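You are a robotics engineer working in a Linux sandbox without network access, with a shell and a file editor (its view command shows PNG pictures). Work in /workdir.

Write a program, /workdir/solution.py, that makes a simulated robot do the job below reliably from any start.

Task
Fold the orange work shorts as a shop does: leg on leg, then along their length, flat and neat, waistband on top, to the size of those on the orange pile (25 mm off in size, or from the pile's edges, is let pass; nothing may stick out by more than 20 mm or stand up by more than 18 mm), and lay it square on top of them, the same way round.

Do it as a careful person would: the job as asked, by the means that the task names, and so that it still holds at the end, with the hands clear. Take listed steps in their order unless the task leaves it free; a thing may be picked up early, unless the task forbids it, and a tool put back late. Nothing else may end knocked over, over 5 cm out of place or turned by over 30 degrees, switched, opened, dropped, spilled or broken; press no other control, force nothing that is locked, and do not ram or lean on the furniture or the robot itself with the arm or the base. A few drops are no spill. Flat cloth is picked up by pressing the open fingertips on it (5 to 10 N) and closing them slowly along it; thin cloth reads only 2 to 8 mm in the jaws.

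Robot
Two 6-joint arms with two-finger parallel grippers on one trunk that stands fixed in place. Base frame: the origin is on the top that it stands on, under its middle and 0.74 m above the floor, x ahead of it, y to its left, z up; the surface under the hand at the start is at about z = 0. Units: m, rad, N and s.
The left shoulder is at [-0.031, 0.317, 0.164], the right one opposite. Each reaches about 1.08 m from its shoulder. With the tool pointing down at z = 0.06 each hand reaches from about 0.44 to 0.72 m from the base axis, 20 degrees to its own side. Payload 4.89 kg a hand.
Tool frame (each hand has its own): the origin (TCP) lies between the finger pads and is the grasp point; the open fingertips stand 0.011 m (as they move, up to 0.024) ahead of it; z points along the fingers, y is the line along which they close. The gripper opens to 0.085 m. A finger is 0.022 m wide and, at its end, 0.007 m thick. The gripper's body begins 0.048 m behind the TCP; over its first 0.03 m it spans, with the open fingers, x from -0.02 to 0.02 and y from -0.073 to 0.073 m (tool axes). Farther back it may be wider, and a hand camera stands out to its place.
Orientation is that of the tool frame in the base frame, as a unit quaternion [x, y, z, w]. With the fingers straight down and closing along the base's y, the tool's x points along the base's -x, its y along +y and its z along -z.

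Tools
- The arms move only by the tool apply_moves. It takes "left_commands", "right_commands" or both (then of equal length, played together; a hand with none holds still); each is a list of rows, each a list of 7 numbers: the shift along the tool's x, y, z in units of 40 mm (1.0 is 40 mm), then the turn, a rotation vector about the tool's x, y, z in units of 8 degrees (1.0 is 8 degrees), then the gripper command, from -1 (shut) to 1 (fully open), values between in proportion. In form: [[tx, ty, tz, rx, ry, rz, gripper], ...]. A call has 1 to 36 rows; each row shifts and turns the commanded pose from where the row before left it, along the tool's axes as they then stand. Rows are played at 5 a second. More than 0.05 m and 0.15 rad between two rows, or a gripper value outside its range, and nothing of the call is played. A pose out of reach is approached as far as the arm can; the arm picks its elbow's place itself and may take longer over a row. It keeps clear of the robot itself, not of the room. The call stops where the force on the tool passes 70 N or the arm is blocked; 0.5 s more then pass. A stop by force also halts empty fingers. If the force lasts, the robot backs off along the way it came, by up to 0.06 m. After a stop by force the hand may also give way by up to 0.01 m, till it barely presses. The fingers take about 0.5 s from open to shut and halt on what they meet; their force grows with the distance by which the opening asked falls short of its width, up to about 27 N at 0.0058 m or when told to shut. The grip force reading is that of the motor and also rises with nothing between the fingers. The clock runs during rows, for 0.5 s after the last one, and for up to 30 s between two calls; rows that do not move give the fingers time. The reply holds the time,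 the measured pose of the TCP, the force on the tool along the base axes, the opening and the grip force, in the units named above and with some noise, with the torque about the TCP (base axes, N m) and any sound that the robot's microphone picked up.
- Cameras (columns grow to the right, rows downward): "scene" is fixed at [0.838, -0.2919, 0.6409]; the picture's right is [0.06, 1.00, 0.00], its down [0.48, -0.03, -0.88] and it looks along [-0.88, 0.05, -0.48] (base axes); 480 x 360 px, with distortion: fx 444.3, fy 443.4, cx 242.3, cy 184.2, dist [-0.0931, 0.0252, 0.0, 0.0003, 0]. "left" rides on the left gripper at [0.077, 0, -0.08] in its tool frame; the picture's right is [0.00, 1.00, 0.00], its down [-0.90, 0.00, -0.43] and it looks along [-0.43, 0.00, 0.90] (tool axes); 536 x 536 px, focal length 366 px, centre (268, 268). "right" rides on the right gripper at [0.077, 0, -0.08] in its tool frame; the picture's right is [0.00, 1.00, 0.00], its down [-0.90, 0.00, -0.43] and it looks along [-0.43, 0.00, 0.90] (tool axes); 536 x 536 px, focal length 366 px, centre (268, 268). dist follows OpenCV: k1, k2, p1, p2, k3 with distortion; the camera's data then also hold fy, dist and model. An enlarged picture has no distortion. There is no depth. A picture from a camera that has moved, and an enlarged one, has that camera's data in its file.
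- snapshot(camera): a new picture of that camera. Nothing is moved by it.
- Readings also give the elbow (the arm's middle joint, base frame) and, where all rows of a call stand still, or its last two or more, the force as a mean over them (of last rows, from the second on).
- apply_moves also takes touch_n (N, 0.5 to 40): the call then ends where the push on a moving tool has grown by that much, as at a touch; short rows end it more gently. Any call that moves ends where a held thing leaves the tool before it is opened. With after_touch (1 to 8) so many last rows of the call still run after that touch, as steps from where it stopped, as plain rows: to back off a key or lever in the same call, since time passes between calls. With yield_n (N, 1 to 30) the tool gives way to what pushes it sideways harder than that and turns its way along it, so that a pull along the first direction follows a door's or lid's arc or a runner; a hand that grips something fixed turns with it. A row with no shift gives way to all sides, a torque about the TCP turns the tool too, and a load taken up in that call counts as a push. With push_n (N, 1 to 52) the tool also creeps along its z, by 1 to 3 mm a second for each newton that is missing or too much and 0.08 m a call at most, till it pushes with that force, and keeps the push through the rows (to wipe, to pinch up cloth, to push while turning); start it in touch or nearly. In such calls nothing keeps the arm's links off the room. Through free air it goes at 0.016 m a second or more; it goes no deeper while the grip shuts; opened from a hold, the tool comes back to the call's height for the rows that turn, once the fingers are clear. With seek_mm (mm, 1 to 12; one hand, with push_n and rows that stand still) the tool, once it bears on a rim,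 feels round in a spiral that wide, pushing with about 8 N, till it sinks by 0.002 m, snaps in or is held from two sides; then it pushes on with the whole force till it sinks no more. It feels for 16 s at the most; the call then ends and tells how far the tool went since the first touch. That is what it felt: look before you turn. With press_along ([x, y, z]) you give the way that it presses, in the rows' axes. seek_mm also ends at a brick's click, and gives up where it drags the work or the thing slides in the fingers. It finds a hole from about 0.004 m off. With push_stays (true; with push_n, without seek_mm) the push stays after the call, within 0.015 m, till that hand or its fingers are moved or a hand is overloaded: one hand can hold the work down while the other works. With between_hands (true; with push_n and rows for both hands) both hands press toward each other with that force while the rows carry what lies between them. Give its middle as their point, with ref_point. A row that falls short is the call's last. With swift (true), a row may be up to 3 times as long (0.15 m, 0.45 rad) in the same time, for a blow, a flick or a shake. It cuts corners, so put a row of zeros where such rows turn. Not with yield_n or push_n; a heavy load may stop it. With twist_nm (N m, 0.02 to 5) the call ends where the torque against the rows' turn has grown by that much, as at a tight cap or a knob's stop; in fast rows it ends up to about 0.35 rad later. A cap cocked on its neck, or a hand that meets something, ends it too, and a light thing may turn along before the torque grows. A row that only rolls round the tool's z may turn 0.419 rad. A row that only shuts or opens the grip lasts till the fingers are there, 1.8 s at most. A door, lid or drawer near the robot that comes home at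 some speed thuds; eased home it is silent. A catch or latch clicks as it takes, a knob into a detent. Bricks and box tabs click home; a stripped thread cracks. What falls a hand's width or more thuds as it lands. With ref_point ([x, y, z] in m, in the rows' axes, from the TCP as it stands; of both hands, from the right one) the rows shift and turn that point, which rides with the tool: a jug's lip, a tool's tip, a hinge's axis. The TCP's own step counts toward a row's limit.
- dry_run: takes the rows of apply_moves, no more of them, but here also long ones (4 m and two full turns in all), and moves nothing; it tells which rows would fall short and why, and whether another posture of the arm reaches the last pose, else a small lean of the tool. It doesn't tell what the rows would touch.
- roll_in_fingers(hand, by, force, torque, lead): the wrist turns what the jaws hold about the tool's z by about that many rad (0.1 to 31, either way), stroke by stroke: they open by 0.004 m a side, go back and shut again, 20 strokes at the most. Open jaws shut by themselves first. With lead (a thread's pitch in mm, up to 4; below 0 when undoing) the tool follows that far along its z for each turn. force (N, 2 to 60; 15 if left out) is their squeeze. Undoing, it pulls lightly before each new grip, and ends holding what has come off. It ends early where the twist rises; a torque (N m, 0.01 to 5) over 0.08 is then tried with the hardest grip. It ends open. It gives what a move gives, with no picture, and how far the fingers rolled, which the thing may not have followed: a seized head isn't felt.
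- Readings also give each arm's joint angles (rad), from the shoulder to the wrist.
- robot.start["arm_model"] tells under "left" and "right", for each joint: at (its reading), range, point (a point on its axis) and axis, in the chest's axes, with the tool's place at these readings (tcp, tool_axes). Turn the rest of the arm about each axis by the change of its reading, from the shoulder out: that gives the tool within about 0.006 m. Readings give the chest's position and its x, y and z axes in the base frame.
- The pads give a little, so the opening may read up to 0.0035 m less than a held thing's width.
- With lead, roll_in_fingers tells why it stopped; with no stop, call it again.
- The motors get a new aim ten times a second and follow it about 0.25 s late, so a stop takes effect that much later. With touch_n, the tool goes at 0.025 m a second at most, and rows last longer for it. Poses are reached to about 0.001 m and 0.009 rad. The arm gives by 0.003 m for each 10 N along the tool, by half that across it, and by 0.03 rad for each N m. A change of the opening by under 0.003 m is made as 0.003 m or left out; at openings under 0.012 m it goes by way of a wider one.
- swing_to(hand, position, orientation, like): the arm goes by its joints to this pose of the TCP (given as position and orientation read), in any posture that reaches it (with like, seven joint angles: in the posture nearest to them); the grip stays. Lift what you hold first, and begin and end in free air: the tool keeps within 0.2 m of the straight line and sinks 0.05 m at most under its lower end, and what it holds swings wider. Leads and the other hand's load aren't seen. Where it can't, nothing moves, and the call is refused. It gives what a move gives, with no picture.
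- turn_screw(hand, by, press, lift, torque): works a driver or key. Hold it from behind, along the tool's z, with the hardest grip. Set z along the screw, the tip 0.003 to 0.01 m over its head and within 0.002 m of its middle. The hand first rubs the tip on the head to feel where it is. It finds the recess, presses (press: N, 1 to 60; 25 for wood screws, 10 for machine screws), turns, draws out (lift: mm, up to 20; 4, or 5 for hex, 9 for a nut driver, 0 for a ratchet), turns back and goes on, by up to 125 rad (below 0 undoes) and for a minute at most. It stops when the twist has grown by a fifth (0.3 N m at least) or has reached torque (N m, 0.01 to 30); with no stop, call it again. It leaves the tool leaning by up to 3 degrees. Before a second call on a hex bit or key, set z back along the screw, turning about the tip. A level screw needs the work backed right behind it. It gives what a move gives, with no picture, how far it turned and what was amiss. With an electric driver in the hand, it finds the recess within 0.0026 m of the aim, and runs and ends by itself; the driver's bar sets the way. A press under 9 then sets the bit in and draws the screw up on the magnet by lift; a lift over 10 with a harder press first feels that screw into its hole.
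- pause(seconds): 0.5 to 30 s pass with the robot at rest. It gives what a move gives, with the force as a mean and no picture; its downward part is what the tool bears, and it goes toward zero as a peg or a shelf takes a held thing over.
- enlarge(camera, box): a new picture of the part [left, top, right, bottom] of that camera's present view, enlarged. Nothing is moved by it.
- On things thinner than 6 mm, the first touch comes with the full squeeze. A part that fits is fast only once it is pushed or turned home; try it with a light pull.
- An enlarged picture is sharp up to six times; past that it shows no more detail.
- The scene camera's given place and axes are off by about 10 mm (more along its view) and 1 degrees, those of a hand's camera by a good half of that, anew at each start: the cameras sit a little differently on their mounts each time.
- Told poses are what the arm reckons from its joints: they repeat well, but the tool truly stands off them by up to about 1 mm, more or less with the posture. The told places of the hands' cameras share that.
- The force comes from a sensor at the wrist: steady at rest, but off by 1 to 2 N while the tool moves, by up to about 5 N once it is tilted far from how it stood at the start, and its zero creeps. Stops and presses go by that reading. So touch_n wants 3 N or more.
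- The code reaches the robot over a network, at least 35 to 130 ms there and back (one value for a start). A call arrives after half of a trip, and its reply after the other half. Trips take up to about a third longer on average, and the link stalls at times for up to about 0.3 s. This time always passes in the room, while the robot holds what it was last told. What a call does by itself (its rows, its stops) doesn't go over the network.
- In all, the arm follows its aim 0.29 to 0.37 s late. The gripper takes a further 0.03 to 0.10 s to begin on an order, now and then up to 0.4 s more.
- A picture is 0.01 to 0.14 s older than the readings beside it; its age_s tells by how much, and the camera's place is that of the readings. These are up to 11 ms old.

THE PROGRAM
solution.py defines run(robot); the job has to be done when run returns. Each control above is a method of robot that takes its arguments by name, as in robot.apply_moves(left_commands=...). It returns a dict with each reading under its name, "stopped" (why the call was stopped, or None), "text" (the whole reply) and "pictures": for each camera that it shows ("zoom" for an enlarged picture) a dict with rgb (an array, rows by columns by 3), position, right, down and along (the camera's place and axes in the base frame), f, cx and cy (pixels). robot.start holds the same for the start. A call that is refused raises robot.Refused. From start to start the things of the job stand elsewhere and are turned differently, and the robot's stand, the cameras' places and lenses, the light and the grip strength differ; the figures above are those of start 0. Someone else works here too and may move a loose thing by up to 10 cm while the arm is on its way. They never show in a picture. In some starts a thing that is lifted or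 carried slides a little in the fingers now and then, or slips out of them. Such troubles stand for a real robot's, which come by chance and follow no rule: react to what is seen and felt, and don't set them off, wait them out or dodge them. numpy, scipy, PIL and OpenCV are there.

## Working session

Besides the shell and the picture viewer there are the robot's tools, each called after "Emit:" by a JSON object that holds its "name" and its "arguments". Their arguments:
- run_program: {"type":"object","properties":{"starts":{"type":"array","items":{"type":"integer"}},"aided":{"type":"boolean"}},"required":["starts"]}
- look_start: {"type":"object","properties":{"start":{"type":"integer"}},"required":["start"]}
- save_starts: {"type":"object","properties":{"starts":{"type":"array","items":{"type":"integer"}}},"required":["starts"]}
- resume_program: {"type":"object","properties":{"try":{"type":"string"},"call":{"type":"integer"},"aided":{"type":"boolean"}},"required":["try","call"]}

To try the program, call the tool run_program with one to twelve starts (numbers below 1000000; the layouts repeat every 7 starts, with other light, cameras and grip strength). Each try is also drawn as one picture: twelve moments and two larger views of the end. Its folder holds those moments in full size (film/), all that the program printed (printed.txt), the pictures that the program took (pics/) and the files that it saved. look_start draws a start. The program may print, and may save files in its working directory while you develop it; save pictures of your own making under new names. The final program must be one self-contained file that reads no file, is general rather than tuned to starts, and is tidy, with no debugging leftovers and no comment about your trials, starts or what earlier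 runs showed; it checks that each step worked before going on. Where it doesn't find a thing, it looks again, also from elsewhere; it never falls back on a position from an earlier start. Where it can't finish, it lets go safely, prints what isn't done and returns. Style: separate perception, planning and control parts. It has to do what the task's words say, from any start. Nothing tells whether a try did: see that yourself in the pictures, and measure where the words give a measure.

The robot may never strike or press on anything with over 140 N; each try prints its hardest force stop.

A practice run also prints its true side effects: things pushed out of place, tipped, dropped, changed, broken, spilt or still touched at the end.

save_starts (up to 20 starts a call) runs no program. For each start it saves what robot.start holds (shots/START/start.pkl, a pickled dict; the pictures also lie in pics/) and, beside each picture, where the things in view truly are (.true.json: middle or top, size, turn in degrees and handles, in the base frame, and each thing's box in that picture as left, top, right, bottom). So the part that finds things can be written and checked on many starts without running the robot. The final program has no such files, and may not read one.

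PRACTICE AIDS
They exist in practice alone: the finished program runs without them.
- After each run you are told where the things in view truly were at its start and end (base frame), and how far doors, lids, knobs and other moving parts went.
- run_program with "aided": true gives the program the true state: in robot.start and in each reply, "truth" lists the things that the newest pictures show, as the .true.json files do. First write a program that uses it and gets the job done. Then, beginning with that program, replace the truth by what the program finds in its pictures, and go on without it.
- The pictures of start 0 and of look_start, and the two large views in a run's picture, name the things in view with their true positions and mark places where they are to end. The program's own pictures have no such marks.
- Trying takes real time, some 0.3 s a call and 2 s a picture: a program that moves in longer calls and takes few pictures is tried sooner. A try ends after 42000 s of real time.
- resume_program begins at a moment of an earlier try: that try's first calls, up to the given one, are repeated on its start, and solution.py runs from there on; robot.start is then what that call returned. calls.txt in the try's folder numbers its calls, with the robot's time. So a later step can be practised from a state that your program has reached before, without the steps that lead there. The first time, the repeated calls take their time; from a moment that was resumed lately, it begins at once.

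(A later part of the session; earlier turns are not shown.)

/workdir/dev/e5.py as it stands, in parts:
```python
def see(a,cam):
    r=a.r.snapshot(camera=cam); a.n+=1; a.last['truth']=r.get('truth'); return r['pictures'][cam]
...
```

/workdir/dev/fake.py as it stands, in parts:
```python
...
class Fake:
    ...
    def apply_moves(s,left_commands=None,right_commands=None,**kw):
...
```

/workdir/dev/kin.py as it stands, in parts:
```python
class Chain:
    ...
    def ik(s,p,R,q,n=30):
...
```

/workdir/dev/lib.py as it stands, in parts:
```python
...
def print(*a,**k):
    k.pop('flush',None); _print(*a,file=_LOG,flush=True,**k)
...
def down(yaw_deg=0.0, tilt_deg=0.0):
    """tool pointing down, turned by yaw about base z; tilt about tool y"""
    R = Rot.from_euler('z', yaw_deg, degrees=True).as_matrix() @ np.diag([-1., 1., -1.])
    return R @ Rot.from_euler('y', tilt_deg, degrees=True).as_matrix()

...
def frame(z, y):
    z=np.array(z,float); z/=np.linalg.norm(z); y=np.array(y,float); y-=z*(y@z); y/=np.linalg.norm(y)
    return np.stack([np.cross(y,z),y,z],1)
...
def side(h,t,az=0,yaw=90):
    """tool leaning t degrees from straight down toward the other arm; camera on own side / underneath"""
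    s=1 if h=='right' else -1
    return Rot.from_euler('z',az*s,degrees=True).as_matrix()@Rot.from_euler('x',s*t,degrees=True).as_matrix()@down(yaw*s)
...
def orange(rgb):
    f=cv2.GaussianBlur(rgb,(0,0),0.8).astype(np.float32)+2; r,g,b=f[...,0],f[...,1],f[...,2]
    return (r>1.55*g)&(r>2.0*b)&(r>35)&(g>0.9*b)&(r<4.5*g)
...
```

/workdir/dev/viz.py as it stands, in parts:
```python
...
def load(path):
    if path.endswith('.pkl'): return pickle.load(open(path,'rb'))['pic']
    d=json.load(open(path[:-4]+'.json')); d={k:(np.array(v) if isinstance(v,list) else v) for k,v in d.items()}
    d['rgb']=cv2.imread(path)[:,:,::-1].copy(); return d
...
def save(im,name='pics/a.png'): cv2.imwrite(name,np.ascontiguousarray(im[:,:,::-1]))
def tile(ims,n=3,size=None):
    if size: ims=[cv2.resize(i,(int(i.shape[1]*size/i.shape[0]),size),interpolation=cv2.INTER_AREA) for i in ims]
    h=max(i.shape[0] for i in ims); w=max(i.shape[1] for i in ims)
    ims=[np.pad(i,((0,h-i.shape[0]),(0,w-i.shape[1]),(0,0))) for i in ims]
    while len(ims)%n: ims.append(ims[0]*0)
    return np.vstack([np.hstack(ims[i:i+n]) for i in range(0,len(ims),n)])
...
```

View /workdir/pics/a.png

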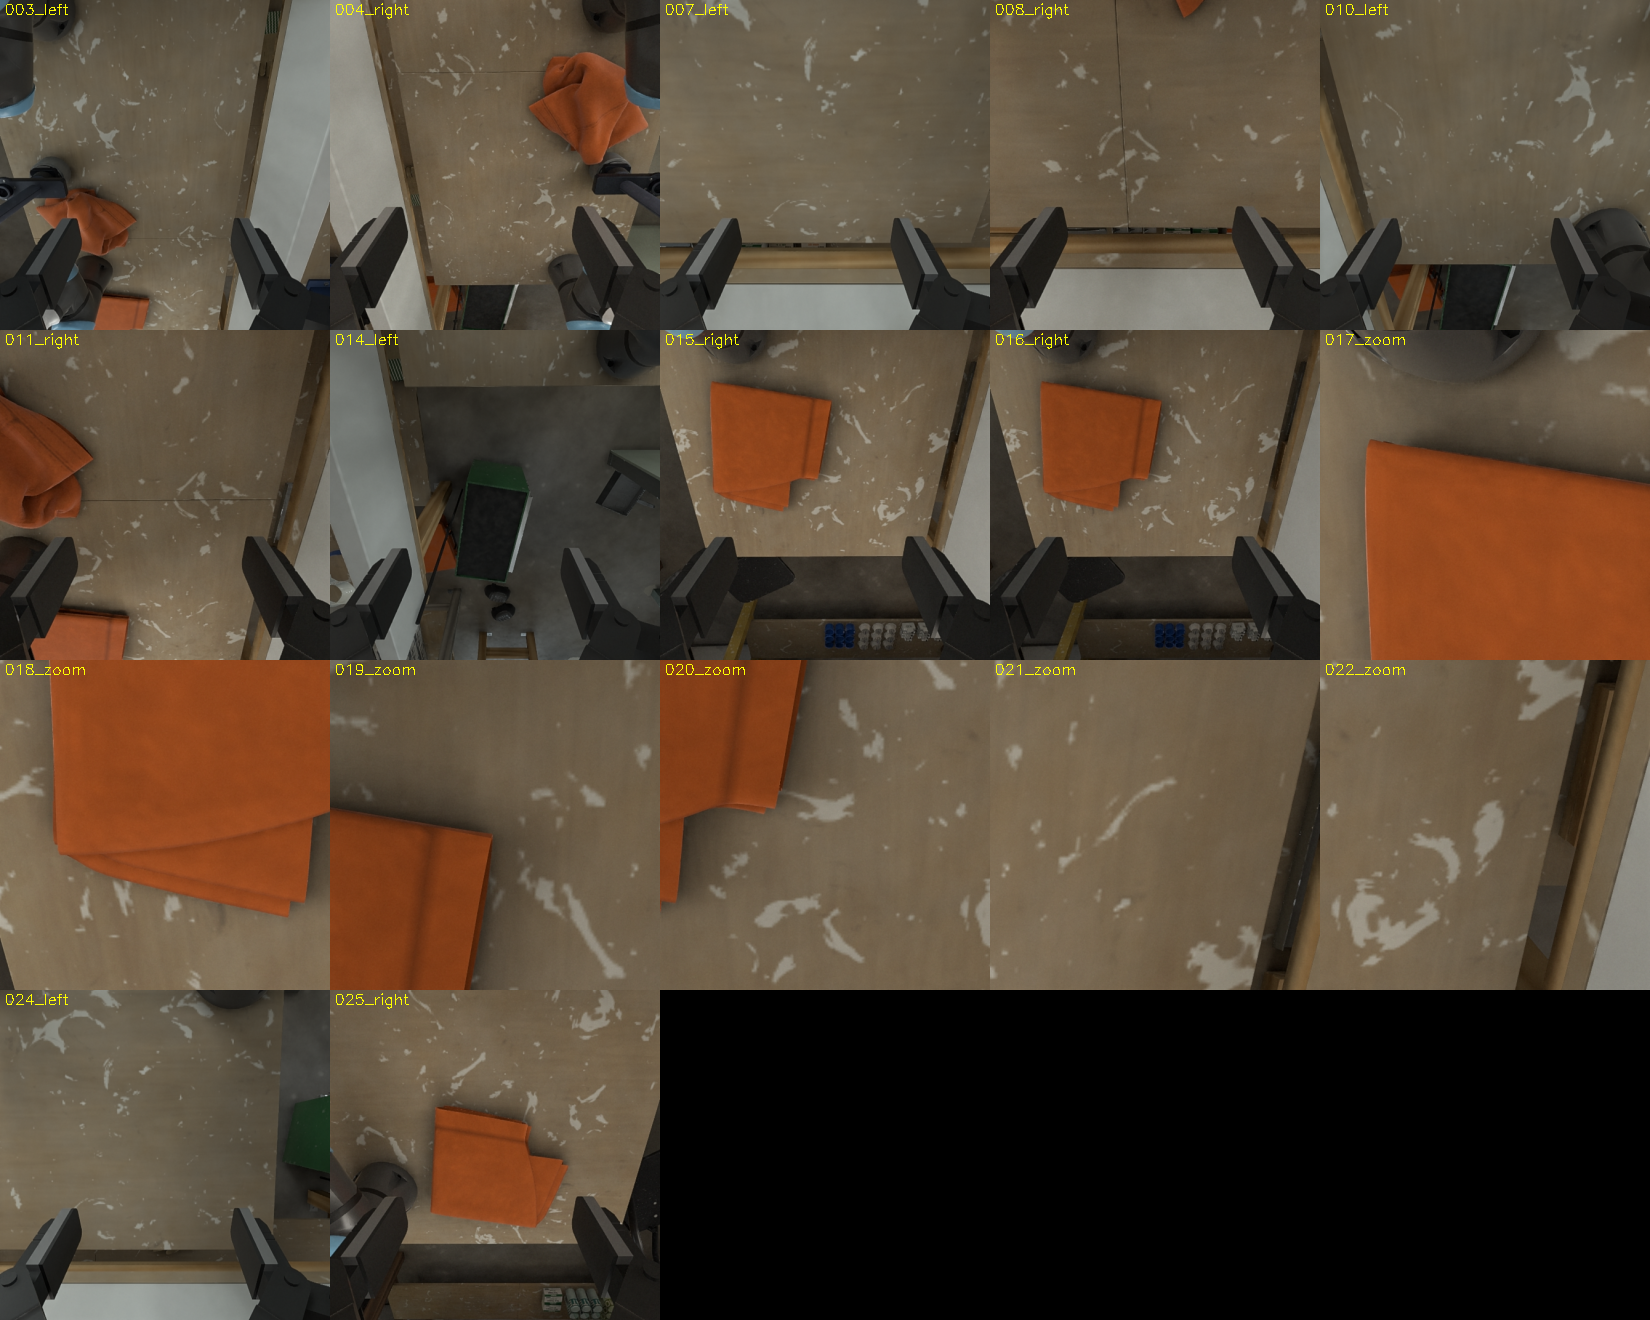

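```bash
cd /workdir; cat > dev/see.py <<'E'
from scipy.optimize import least_squares
from scipy import ndimage

class View:
    """One picture of a hand camera with its place in the base frame."""
    def __init__(self, picture, hand):
        self.rgb, self.hand = picture['rgb'], hand
        self.f, self.centre = float(picture['f']), np.array([picture['cx'], picture['cy']], float)
        self.origin = np.array(picture['position'], float)
        self.axes = np.array([picture['right'], picture['down'], picture['along']], float).T
    def corrected(self, error):
        view = object.__new__(View); view.__dict__.update(self.__dict__)
        view.origin = self.origin + self.axes @ error[:3]
        view.axes = self.axes @ Rot.from_rotvec(error[3:]).as_matrix()
        return view
    def pixels(self, points):
        local = (np.asarray(points, float) - self.origin) @ self.axes
        return self.centre + self.f * local[..., :2] / np.maximum(local[..., 2:], 1e-3)
    def on_level(self, pixels, z=0.0):
        flat = (np.asarray(pixels, float) - self.centre) / self.f
        rays = np.concatenate([flat, np.ones_like(flat[..., :1])], -1) @ self.axes.T
        return self.origin + rays * ((z - self.origin[2]) / rays[..., 2:])
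    def clear(self):
        h, w = self.rgb.shape[:2]
        mask = np.ones((h, w), np.uint8)
        for flip in (False, True):
            finger = np.array([[0, 400], [95, 315], [150, 315], [160, 380], [110, 536], [0, 536]])
            if flip: finger[:, 0] = w - 1 - finger[:, 0]
            cv2.fillPoly(mask, [finger], 0)
        return mask

class Grid:
    def __init__(self, x0, x1, y0, y1, step):
        self.corner, self.step = np.array([x0, y0]), step
        self.x, self.y = np.meshgrid(np.arange(x0, x1, step), np.arange(y0, y1, step), indexing='ij')
    def sample(self, view, image, z=0.0):
        uv = (view.pixels(np.stack([self.x, self.y, np.full_like(self.x, z)], -1)) - PIX).astype(np.float32)
        return cv2.remap(image, uv[..., 0], uv[..., 1], cv2.INTER_LINEAR)
    def xy(self, cells):
        return self.corner + self.step * np.asarray(cells, float)[..., ::-1]
    def cells(self, xy):
        return ((np.asarray(xy, float)[..., :2] - self.corner) / self.step)[..., ::-1]
PIX=0.5
def table_matches(views):
    grid = Grid(0.12, 0.55, -0.9, 0.55, 0.0015)
    half, reach = 14, 18
    maps, valid = [], []
    for view in views:
        grey = cv2.cvtColor(view.rgb, cv2.COLOR_RGB2GRAY).astype(np.float32)
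        flat = grid.sample(view, grey)
        maps.append(cv2.GaussianBlur(flat, (0, 0), 1.0) - cv2.GaussianBlur(flat, (0, 0), 8))
        bare = view.clear() & ~cv2.dilate(orange(view.rgb).astype(np.uint8), np.ones((15, 15), np.uint8))
        valid.append(cv2.erode(grid.sample(view, bare * 255) // 255, np.ones((2 * half + 5,) * 2, np.uint8)))
    matches = []
    for i in range(len(views)):
        for j in range(i):
            both = valid[i] & valid[j]
            both[:half + reach] = both[-half - reach - 1:] = 0
            both[:, :half + reach] = both[:, -half - reach - 1:] = 0
            corners = cv2.goodFeaturesToTrack(maps[i], 40, 0.05, 20, mask=both, blockSize=9) if both.any() else None
            here, there = [], []
            for c, r in ([] if corners is None else corners.reshape(-1, 2).astype(int)):
                patch = maps[i][r - half:r + half + 1, c - half:c + half + 1]
                m = half + reach
                score = cv2.matchTemplate(maps[j][r - m:r + m + 1, c - m:c + m + 1], patch, cv2.TM_CCOEFF_NORMED)
                _, best, _, (u, v) = cv2.minMaxLoc(score)
                if best > 0.8 and 0 < min(u, v) and max(u, v) < 2 * reach:
                    peak = lambda a, b, d: 0.5 * (a - d) / (a - 2 * b + d)
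                    here.append((c, r))
                    there.append((c - reach + u + peak(*score[v, u - 1:u + 2]), r - reach + v + peak(*score[v - 1:v + 2, u])))
            if here:
                matches.append([(k, views[k].pixels(np.c_[grid.xy(cells), np.zeros(len(cells))])) for k, cells in ((i, here), (j, there))])
    return matches
def mount_errors(views):
    matches = table_matches(views)
    spread = np.tile([0.004] * 3 + [0.008] * 3, 2)
    def misfit(x):
        errors = dict(zip(('left', 'right'), (x * spread).reshape(2, 6)))
        fixed = [view.corrected(errors[view.hand]) for view in views]
        gaps = [(fixed[i].on_level(a) - fixed[j].on_level(b))[:, :2].ravel() / 0.001 for (i, a), (j, b) in matches]
        return np.concatenate(gaps + [x])
    fit = least_squares(misfit, np.zeros(12), loss='soft_l1')
    mount_errors.info=(len(fit.fun)//2, np.median(np.abs(misfit(np.zeros(12)))), np.median(np.abs(fit.fun)))
    return dict(zip(('left', 'right'), (fit.x * spread).reshape(2, 6)))
E
cat > /tmp/a.py <<'E'
import sys,glob,time; sys.path.insert(0,'dev')
from viz import load,save,tile
exec(open('dev/lib.py').read()); exec(open('dev/see.py').read())
T={0:(0.207,-0.688,-84),2:(0.135,-0.678,-81),3:(0.109,-0.703,-99.5),4:(0.206,-0.673,-77),5:(0.132,-0.688,-77),6:(0.077,-0.68,-88),1:None}
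np.set_printoptions(precision=2,suppress=True,linewidth=200)
ims=[]
for s in range(7):
    V={int(f.split('/')[-1][:3]):View(load(f),f[:-4].split('_')[-1]) for f in sorted(glob.glob(f'runs/009_start{s}/pics/*t.png'))}
    ks=sorted(V); t=time.time()
    for use in ([3,4,7,8,10,11,15,24,25],[3,4,7,8,10,11],[3,4,7,8,15]):
        e=mount_errors([V[k] for k in use]); print(s,len(use),np.array(mount_errors.info),e['left']*1000,e['right']*1000,round(time.time()-t,1))
    g=Grid(-0.15,0.45,-0.95,-0.45,0.001)
    for k in (15,25):
        v=V[k].corrected(e['right']); im=g.sample(v,v.rgb,0.03)
        m=orange(im).astype(np.uint8); c=max(cv2.findContours(m,cv2.RETR_EXTERNAL,cv2.CHAIN_APPROX_NONE)[0],key=len)[:,0]
        if T[s]:
            P=g.xy(c)-T[s][:2]; a=np.radians(T[s][2]); Q=P@np.array([[np.cos(a),-np.sin(a)],[np.sin(a),np.cos(a)]]); print('   box',Q.min(0)*1000,Q.max(0)*1000)
            box=np.array([[-1,-1],[1,-1],[1,1],[-1,1]])*[0.1585,0.139]@np.array([[np.cos(a),np.sin(a)],[-np.sin(a),np.cos(a)]])+T[s][:2]
            cv2.polylines(im,[g.cells(box).round().astype(np.int32)],True,(0,255,0),1)
        if k==15: ims.append(im)
save(tile(ims,4,400))
E
python3 /tmp/a.py
```

```text
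0 9 [415.     7.76   0.39] [ -1.04  -1.3    0.77  -0.77  -8.48 -11.47] [ -3.37   2.02   3.5  -16.51  13.19  10.37] 1.3
0 6 [280.     9.21   0.29] [ -1.02  -1.94   1.81  -1.64  -8.01 -14.42] [ -1.36   2.17   4.33 -16.57  10.13   5.38] 1.9
0 5 [141.     9.32   0.28] [ -0.82  -1.29   1.35  -0.64  -9.28 -11.42] [ -2.79   0.33   4.12 -19.1   13.11   9.35] 2.4
   box [-155.63 -138.69] [147.91 136.97]
   box [-152.39 -136.65] [153.36 139.42]
1 9 [512.     2.98   0.3 ] [-1.14  4.49 -4.93  5.72  0.25 -2.11] [ 1.03 -1.15 -4.36  1.28 -9.48 -9.34] 1.2
1 6 [309.     2.8    0.21] [-2.05  5.07 -4.66  6.76  1.52 -0.27] [ 0.98 -2.03 -3.16  0.15 -9.46 -7.6 ] 1.9
1 5 [151.     2.76   0.14] [-1.9   4.29 -4.88  5.39  1.39 -1.24] [ 0.59 -1.39 -3.32  1.29 -9.05 -8.34] 2.3
2 9 [421.     4.85   0.37] [-7.1  -0.97  4.53 18.98  7.06 -6.78] [-2.85  3.02 -1.5   2.23  3.27  2.85] 0.9
2 6 [251.     4.61   0.19] [-7.2  -1.39  6.12 18.59  7.24 -7.25] [-1.89  0.91  2.57 -0.7   2.21  3.14] 1.5
2 5 [117.     4.77   0.18] [ -4.94  -3.     5.22  16.54   2.97 -11.21] [-2.27  0.98  1.68 -0.8   3.52  1.09] 1.9
   box [-155.54 -133.34] [147.61 141.98]
   box [-151.49 -131.16] [155.  146.6]
3 9 [493.     4.82   0.23] [  5.31  -5.93 -10.8    2.86  -2.24   3.16] [ 2.89  3.31  0.85  8.11 -2.5   4.7 ] 1.0
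3 6 [310.    4.8   0.2] [  5.1   -6.16 -10.39   2.63  -1.81   3.04] [ 3.5   3.27  1.12  8.13 -3.64  3.93] 1.7
3 5 [148.     4.82   0.16] [  5.16  -6.03 -10.76   2.68  -1.86   4.5 ] [ 2.85  2.8   1.09  7.62 -2.72  5.44] 2.1
   box [-158.9  -140.33] [143.49 136.72]
   box [-156.76 -136.56] [146.12 145.26]
4 9 [380.     5.46   0.2 ] [ 6.13 -0.09  2.12 -9.7   2.22  2.15] [ 0.61  3.   -0.46 12.41 -4.86  2.03] 1.0
4 6 [274.     7.11   0.18] [ 6.32  0.    1.74 -9.66  1.88  1.79] [ 0.54  3.21 -0.96 12.69 -4.8   1.94] 1.7
4 5 [127.     4.48   0.15] [ 6.5   0.37  1.51 -9.09  1.71  2.42] [ 0.97  2.94 -0.69 12.23 -5.51  1.94] 2.2
   box [-156.94 -138.97] [147.06 137.77]
   box [-154.62 -134.55] [154.26 140.77]
5 9 [435.     7.86   0.21] [  0.02  -2.21   5.98   5.76  -9.3  -15.41] [ -0.61  -0.87   4.35  -7.87 -13.47   3.87] 0.9
5 6 [277.     8.63   0.17] [ -0.22  -2.1    5.7    5.81  -9.12 -13.62] [ -1.8   -0.7    3.62  -7.5  -11.64   6.47] 1.5
5 5 [134.     9.06   0.19] [ -1.39  -2.26   6.45   5.35  -6.92 -14.41] [ -1.23   0.52   3.7   -5.63 -12.91   4.58] 2.0
   box [-157.61 -137.17] [147.06 138.52]
   box [-155.44 -134.55] [153.96 143.92]
6 9 [517.     4.28   0.18] [ 1.15 -1.24  7.86 -7.94 -3.45  9.26] [ 3.91 -0.03 -0.09  6.96 -4.46 -7.41] 1.0
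6 6 [303.     4.14   0.15] [ 0.99 -0.97  7.92 -7.51 -3.36 10.34] [ 3.34 -0.34  0.19  6.59 -3.52 -5.74] 1.6
6 5 [161.     4.57   0.15] [ 1.11 -1.62  8.05 -8.4  -3.64  8.65] [ 3.73  0.24  0.09  7.44 -3.97 -7.39] 2.0
   box [-158.78 -135.76] [143.87 140.17]
   box [-155.57 -133.8 ] [149.9  147.31]
```

View /workdir/pics/a.png

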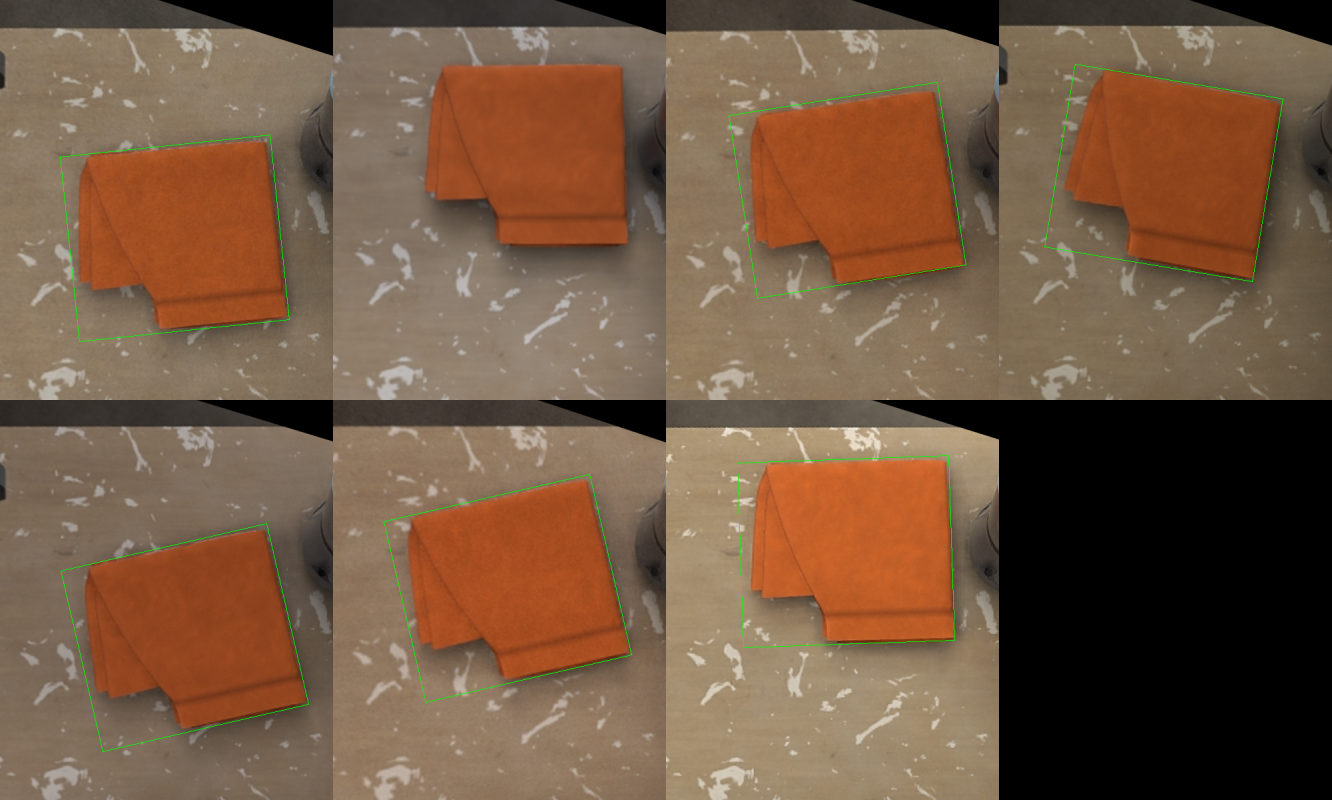

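```bash
cd /workdir; cat > /tmp/a.py <<'E'
exec(open('/workdir/dev/fake.py').read())
r=Fake(0); ch=r.ch['right']
for tilt in (0,20,40):
  for x in (0.25,0.33,0.42,0.52):
    row=[]
    for y in (-0.45,-0.3,-0.2,-0.1,0,0.1,0.2):
        q=ch.ik(np.array([0.35,-0.3,0.4]),down(90),r.q['right'],100)[0]; best=0
        for z in np.arange(0.3,0.95,0.01):
            q,e=ch.ik(np.array([x,y,z]),side('right',tilt),q,60)
            if e<0.001: best=z
            else: break
        row.append(best)
    print(tilt,x,np.round(row,2))
print(ch.lim)
E
python3 /tmp/a.py; python3 dev/viz.py runs/006_start12 28 39 400 4
```

```text
0 0.25 [0.73 0.73 0.72 0.7  0.66 0.61 0.54]
0 0.33 [0.72 0.72 0.7  0.68 0.64 0.59 0.51]
0 0.42 [0.7  0.69 0.68 0.65 0.61 0.55 0.47]
0 0.52 [0.66 0.65 0.63 0.6  0.56 0.49 0.4 ]
20 0.25 [0.71 0.73 0.74 0.75 0.73 0.69 0.64]
20 0.33 [0.71 0.72 0.73 0.73 0.71 0.67 0.61]
20 0.42 [0.69 0.7  0.71 0.7  0.67 0.63 0.57]
20 0.52 [0.65 0.67 0.67 0.65 0.62 0.58 0.51]
40 0.25 [0.71 0.73 0.76 0.8  0.8  0.78 0.74]
40 0.33 [0.7  0.73 0.76 0.78 0.78 0.76 0.72]
40 0.42 [0.68 0.72 0.74 0.75 0.75 0.72 0.68]
40 0.52 [0.65 0.68 0.7  0.71 0.7  0.67 0.62]
[[-2.96706  2.96706]
 [-1.65806  1.95477]
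 [ 0.03491  2.86234]
 [-1.15192  4.76475]
 [-2.96706  2.96706]
 [-3.05433  3.05433]]
```

View /workdir/pics/a.png

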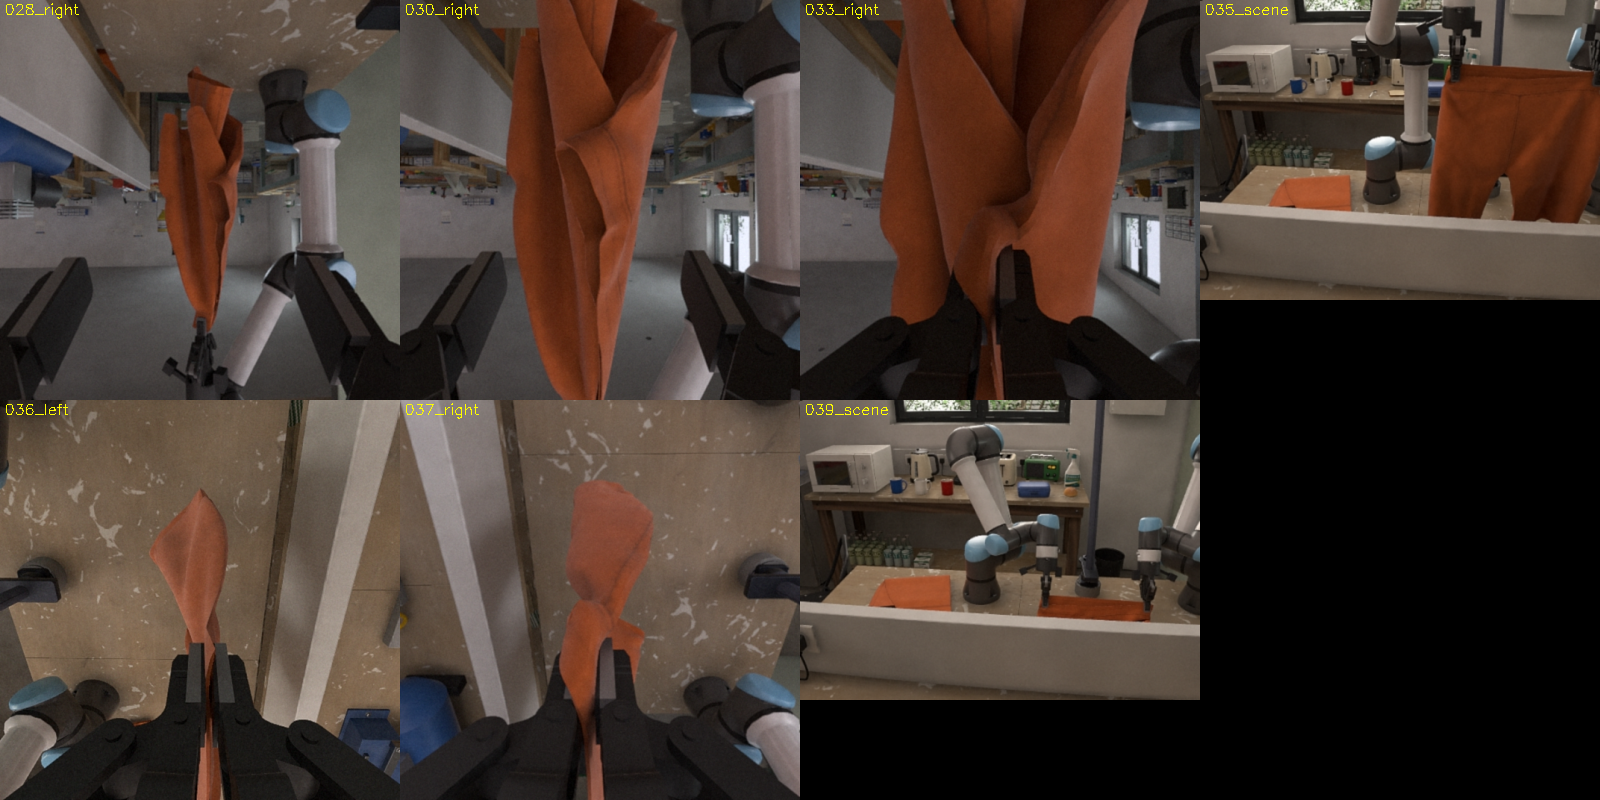

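```bash
cd /workdir; cat > dev/head.py <<'E'
import cv2
import numpy as np
from scipy import ndimage
from scipy.optimize import least_squares
from scipy.spatial.transform import Rotation as Rot

HANDS = ('left', 'right')
SIDE = {'left': 1, 'right': -1}
OTHER = {'left': 'right', 'right': 'left'}
OPEN = 0.085


def unit(vector):
    vector = np.asarray(vector, float)
    return vector / max(np.linalg.norm(vector), 1e-9)


def bearing(vector):
    return float(np.degrees(np.arctan2(vector[1], vector[0])))


def heading(degrees):
    return np.array([np.cos(np.radians(degrees)), np.sin(np.radians(degrees))])


def wrap(degrees, period=360):
    return (degrees + period / 2) % period - period / 2

E
cat > dev/move.py <<'E'
def tip_length(gap):
    """How far the fingertips stand ahead of the TCP at this opening."""
    return 0.024 - 0.0571 * (1 - np.sqrt(1 - (gap / 2 / 0.0571 - 0.109) ** 2))


def tool_axes(yaw, lean=(0, 0)):
    """Fingers down, camera looking toward the bearing `yaw`; `lean` swings the fingers toward +x, +y (degrees)."""
    upright = Rot.from_euler('z', yaw, degrees=True).as_matrix() @ np.diag([-1.0, 1.0, -1.0])
    return Rot.from_rotvec([lean[1], -lean[0], 0], degrees=True).as_matrix() @ upright


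def pose(xy=None, z=None, yaw=None, lean=None, gap=None):
    """A waypoint [x, y, z, yaw, lean x, lean y, gap]; what is left out stays as it was."""
    parts = zip((xy, z, yaw, lean, gap), (2, 1, 1, 2, 1))
    return np.concatenate([np.full(n, np.nan) if part is None else np.ravel(part)[:n] for part, n in parts]).astype(float)


class Arms:
    """Turns waypoints into rows of apply_moves and keeps the latest readings."""

    def __init__(self, robot):
        self.robot, self.reading = robot, robot.start
        self.aim = {}
        for hand in HANDS:
            gap = self.gap(hand)
            self.read_aim(hand, gap if gap > 0.02 else 0.0)

    def position(self, hand):
        return np.array(self.reading[hand + '_position'], float)

    def axes(self, hand):
        return Rot.from_quat(self.reading[hand + '_orientation']).as_matrix()

    def gap(self, hand):
        return float(self.reading[hand + '_finger_gap'])

    def force(self, hand):
        return np.array(self.reading[hand + '_force'], float)

    def read_aim(self, hand, gap):
        axes, joints = self.axes(hand), self.reading[hand + '_joint angles']
        along = axes[:, 2]
        lean = unit(along[:2]) * np.degrees(np.arccos(np.clip(-along[2], -1, 1)))
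        yaw = bearing(-(tool_axes(0, lean) @ np.diag([-1.0, 1.0, -1.0])).T @ axes[:, 0])
        by_joints = SIDE[hand] * np.degrees(joints[-1] - joints[0])
        self.aim[hand] = pose(self.position(hand), self.position(hand)[2], by_joints + wrap(yaw - by_joints), lean, gap)

    def fill(self, hand, waypoints):
        filled = [self.aim[hand]]
        for waypoint in np.atleast_2d(waypoints):
            filled.append(np.where(np.isnan(waypoint), filled[-1], waypoint))
        return np.array(filled)

    def move(self, paths, speed=0.45, ease=1, rest=0, **options):
        """Both hands pass through their waypoints together, at up to `speed` m/s."""
        paths = {hand: self.fill(hand, path) for hand, path in paths.items()}
        stride = speed / 5
        cost = 1e-3
        for path in paths.values():
            steps = np.diff(path, axis=0)
            cost = np.maximum(cost, np.linalg.norm(steps[:, :3], axis=1) / stride)
            cost = np.maximum(cost, np.linalg.norm(steps[:, 3:6], axis=1) / min(200 * stride, 22))
        marks = np.r_[0, np.cumsum(cost)]
        count = 0
        pace = np.zeros(0)
        while pace.sum() < marks[-1]:
            count += 1
            pace = np.minimum(1, np.minimum(np.arange(1, count + 1), np.arange(count, 0, -1)) / (ease + 1))
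        moments = np.r_[np.cumsum(pace) * marks[-1] / pace.sum(), [marks[-1]] * rest]
        return self.play({hand: np.stack([np.interp(moments, marks, column) for column in path.T], 1)
                          for hand, path in paths.items()}, **options)

    def play(self, paths, **options):
        """One row for each waypoint. Returns why the robot stopped, or None."""
        paths = {hand: self.fill(hand, path)[1:] for hand, path in paths.items()}
        for first in range(0, len(next(iter(paths.values()))), 36):
            parts = {hand: path[first:first + 36] for hand, path in paths.items()}
            rows = {hand + '_commands': self.rows(hand, part) for hand, part in parts.items()}
            every = np.concatenate(list(rows.values()))
            if np.linalg.norm(every[:, :3], axis=1).max() > 1.24 or np.linalg.norm(every[:, 3:6], axis=1).max() > 1.07:
                options['swift'] = True
            self.reading = self.robot.apply_moves(**rows, **options)
            for hand, part in parts.items():
                self.aim[hand] = part[-1]
                if self.reading['stopped'] or np.linalg.norm(self.position(hand) - part[-1, :3]) > 0.01:
                    self.read_aim(hand, part[-1, 6])
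            if self.reading['stopped']:
                return self.reading['stopped']
        return None

    def rows(self, hand, waypoints):
        place, axes = self.position(hand), self.axes(hand)
        rows = []
        for waypoint in waypoints:
            goal = tool_axes(waypoint[3], waypoint[4:6])
            turn = Rot.from_matrix(axes.T @ goal).as_rotvec(degrees=True)
            grip = np.clip(2 * waypoint[6] / OPEN - 1, -1, 1)
            rows.append([*(axes.T @ (waypoint[:3] - place) / 0.04).tolist(), *(turn / 8).tolist(), float(grip)])
            place, axes = waypoint[:3], goal
        return rows

E
cat > dev/dbg.py <<'E'
import os, re, time, pickle, builtins
_LOG = open('log.txt', 'a') if os.path.basename(os.getcwd()) != 'workdir' else None
np.set_printoptions(precision=3, suppress=True, linewidth=220)
def log(*a): builtins.print(*a, file=_LOG, flush=True)
def start_no():
    m = re.search(r'start(\d+)', os.getcwd()); return int(m.group(1)) if m else int(os.environ.get('ST', 0))
class Spy:
    """logs every call"""
    def __init__(s, robot):
        s._r = robot; s.start = robot.start; s.Refused = robot.Refused; s.n = 0; s.truth = None; s.t = robot.start['time']; s.keep(robot.start)
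    def keep(s, r):
        for t in r.get('truth') or []:
            if t['name'] == 'orange work shorts': s.truth = t
    def corners(s): return np.array(s.truth['own_corners'])
    def __getattr__(s, name):
        f = getattr(s._r, name)
        def call(**kw):
            t = time.time(); r = f(**kw); s.n += 1; s.keep(r)
            if name == 'apply_moves':
                n = len(kw.get('left_commands') or kw.get('right_commands'))
                notes = [l for l in r.get('text', '').split('\n') if 'short' in l and 'orange' not in l or 'hardest' in l or 'sound' in l]
                log(f"[{s.n}] t={r['time']:.1f} ({n} rows {r['time']-s.t:.1f}s, real {time.time()-t:.0f})", *(f"| {h[0]} {np.array(r[h+'_position'])} F{r[h+'_force']} g{r[h+'_finger_gap']*1000:.1f}" for h in HANDS), (r['stopped'] or '')[:70], ' '.join(notes)[:200])
            elif name == 'snapshot':
                T = s.truth
                log(f"[{s.n}] snap {kw['camera']}", *(('H', T['own_corners'][:2], 'W', T['own_corners'][2:], 'C', T['neck'], 'top', T['top_z']) if T and kw['camera'] != 'left' else ()))
            s.t = r.get('time', s.t)
            return r
        return call

E
python3 - <<'E'
s=open('/workdir/dev/see.py').read()
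s=s[s.index('class View'):]
a=s.index('    def clear(self):'); b=s.index('class Grid')
s=s[:a]+'''    def clear(self):
        """Pixels that the hand's own fingers leave free."""
        mask = np.ones(self.rgb.shape[:2], np.uint8)
        for sign in (-1, 1):
            inner, tip = self.gap / 2 - 0.004, tip_length(self.gap) + 0.004
            sections = ((tip, inner, inner + 0.017), (tip - 0.035, inner, inner + 0.026), (-0.045, inner, 0.08))
            for near, far in zip(sections, sections[1:]):
                box = np.array([(x, sign * y, z) for z, *ys in (near, far) for y in ys for x in (-0.016, 0.016)])
                local = (box - CAMERA_PLACE) @ CAMERA_AXES
                outline = self.centre + self.f * local[:, :2] / local[:, 2:]
                cv2.fillConvexPoly(mask, cv2.convexHull(outline.astype(np.int32)), 0)
        return mask

'''+s[b:]
s=s.replace("def __init__(self, picture, hand):\n        self.rgb, self.hand = picture['rgb'], hand","def __init__(self, picture, hand, gap=OPEN):\n        self.rgb, self.hand, self.gap = picture['rgb'], hand, gap")
s='''CAMERA_PLACE = np.array([0.077, 0, -0.08])
CAMERA_AXES = np.array([[0, 1, 0], [-0.903, 0, -0.43], [-0.43, 0, 0.903]]).T
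def orange(rgb):
    f=cv2.GaussianBlur(rgb,(0,0),0.8).astype(np.float32)+2; r,g,b=f[...,0],f[...,1],f[...,2]
    return (r>1.55*g)&(r>2.0*b)&(r>35)&(g>0.9*b)&(r<4.5*g)
'''+s
open('/workdir/dev/see.py','w').write(s)
E
cat > /tmp/a.py <<'E'
import sys,glob; sys.path.insert(0,'dev')
from viz import load,save,tile
for f in ('head','move','see'): exec(open(f'dev/{f}.py').read())
ims=[]
for f,g in (('006_start12/pics/036_left',0.003),('006_start12/pics/037_right',0.003),('009_start3/pics/004_right',0.085),('009_start3/pics/003_left',0.085),('006_start19/pics/036_left',0.003),('006_start19/pics/044_left',0.085),('009_start6/pics/011_right',0.085),('009_start1/pics/004_right',0.085)):
    try: v=View(load(f'runs/{f}.png'),'left',g)
    except Exception as e: print(e); continue
    im=v.rgb.copy()
    for m,c in ((v.clear(),(0,255,0)),(orange(v.rgb).astype(np.uint8),(0,255,255))):
        cv2.drawContours(im,cv2.findContours(m,cv2.RETR_LIST,cv2.CHAIN_APPROX_NONE)[0],-1,c,1)
    ims.append(im)
save(tile(ims,4,400))
E
python3 /tmp/a.py
```

```text
(no output)
```

View /workdir/pics/a.png

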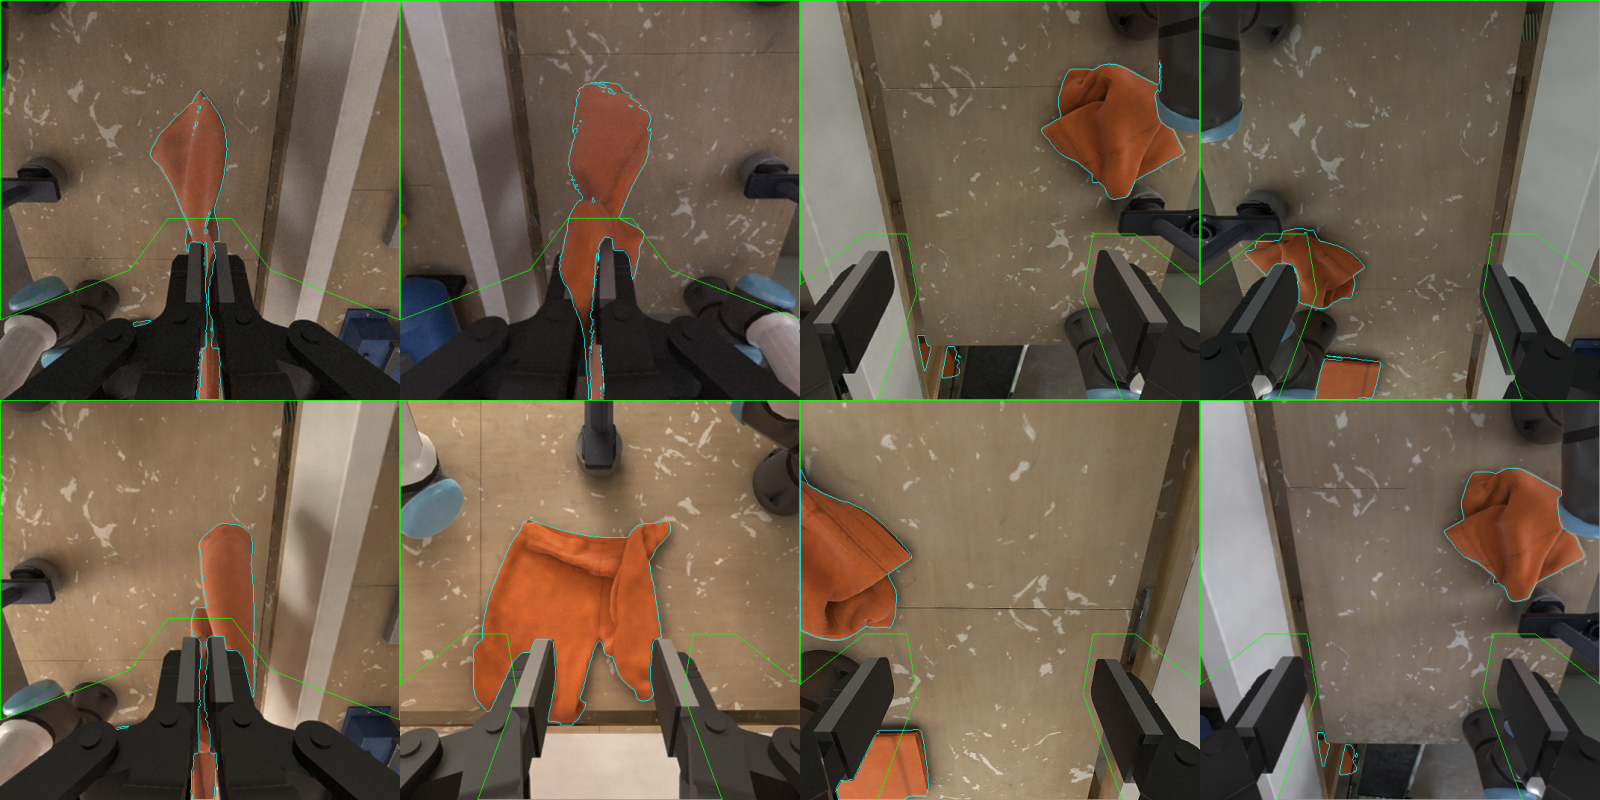

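```bash
cd /workdir; cat > /tmp/a.py <<'E'
import sys,glob; sys.path.insert(0,'dev')
from viz import load,save,tile
for f in ('head','move','see'): exec(open(f'dev/{f}.py').read())
fs=[f'runs/009_start{s}/pics/004_right.png' for s in range(7)]+[f'runs/006_start{s}/pics/{k}.png' for s in (12,19,21) for k in('036_left','037_right','044_left')]
ims=[]
for f in fs:
    try: rgb=load(f)['rgb']
    except: continue
    x=cv2.GaussianBlur(rgb,(0,0),0.8).astype(np.float32)+3; ok=x[...,0]>35
    a=np.log(x[...,0]/x[...,1])[ok]; b=np.log(x[...,1]/x[...,2])[ok]
    H=np.histogram2d(b,a,bins=(200,300),range=((-0.3,1.2),(-0.2,1.3)))[0]
    im=np.repeat((np.log1p(H)*50).clip(0,255).astype(np.uint8)[::-1,:,None],3,2).copy()
    for t in (0,0.44,): im[:,int((t+0.2)*200)]=(0,255,0)
    ims.append(np.pad(im,((1,1),(1,1),(0,0)),constant_values=128))
save(tile(ims,4))
E
python3 /tmp/a.py
```

```text
(no output)
```

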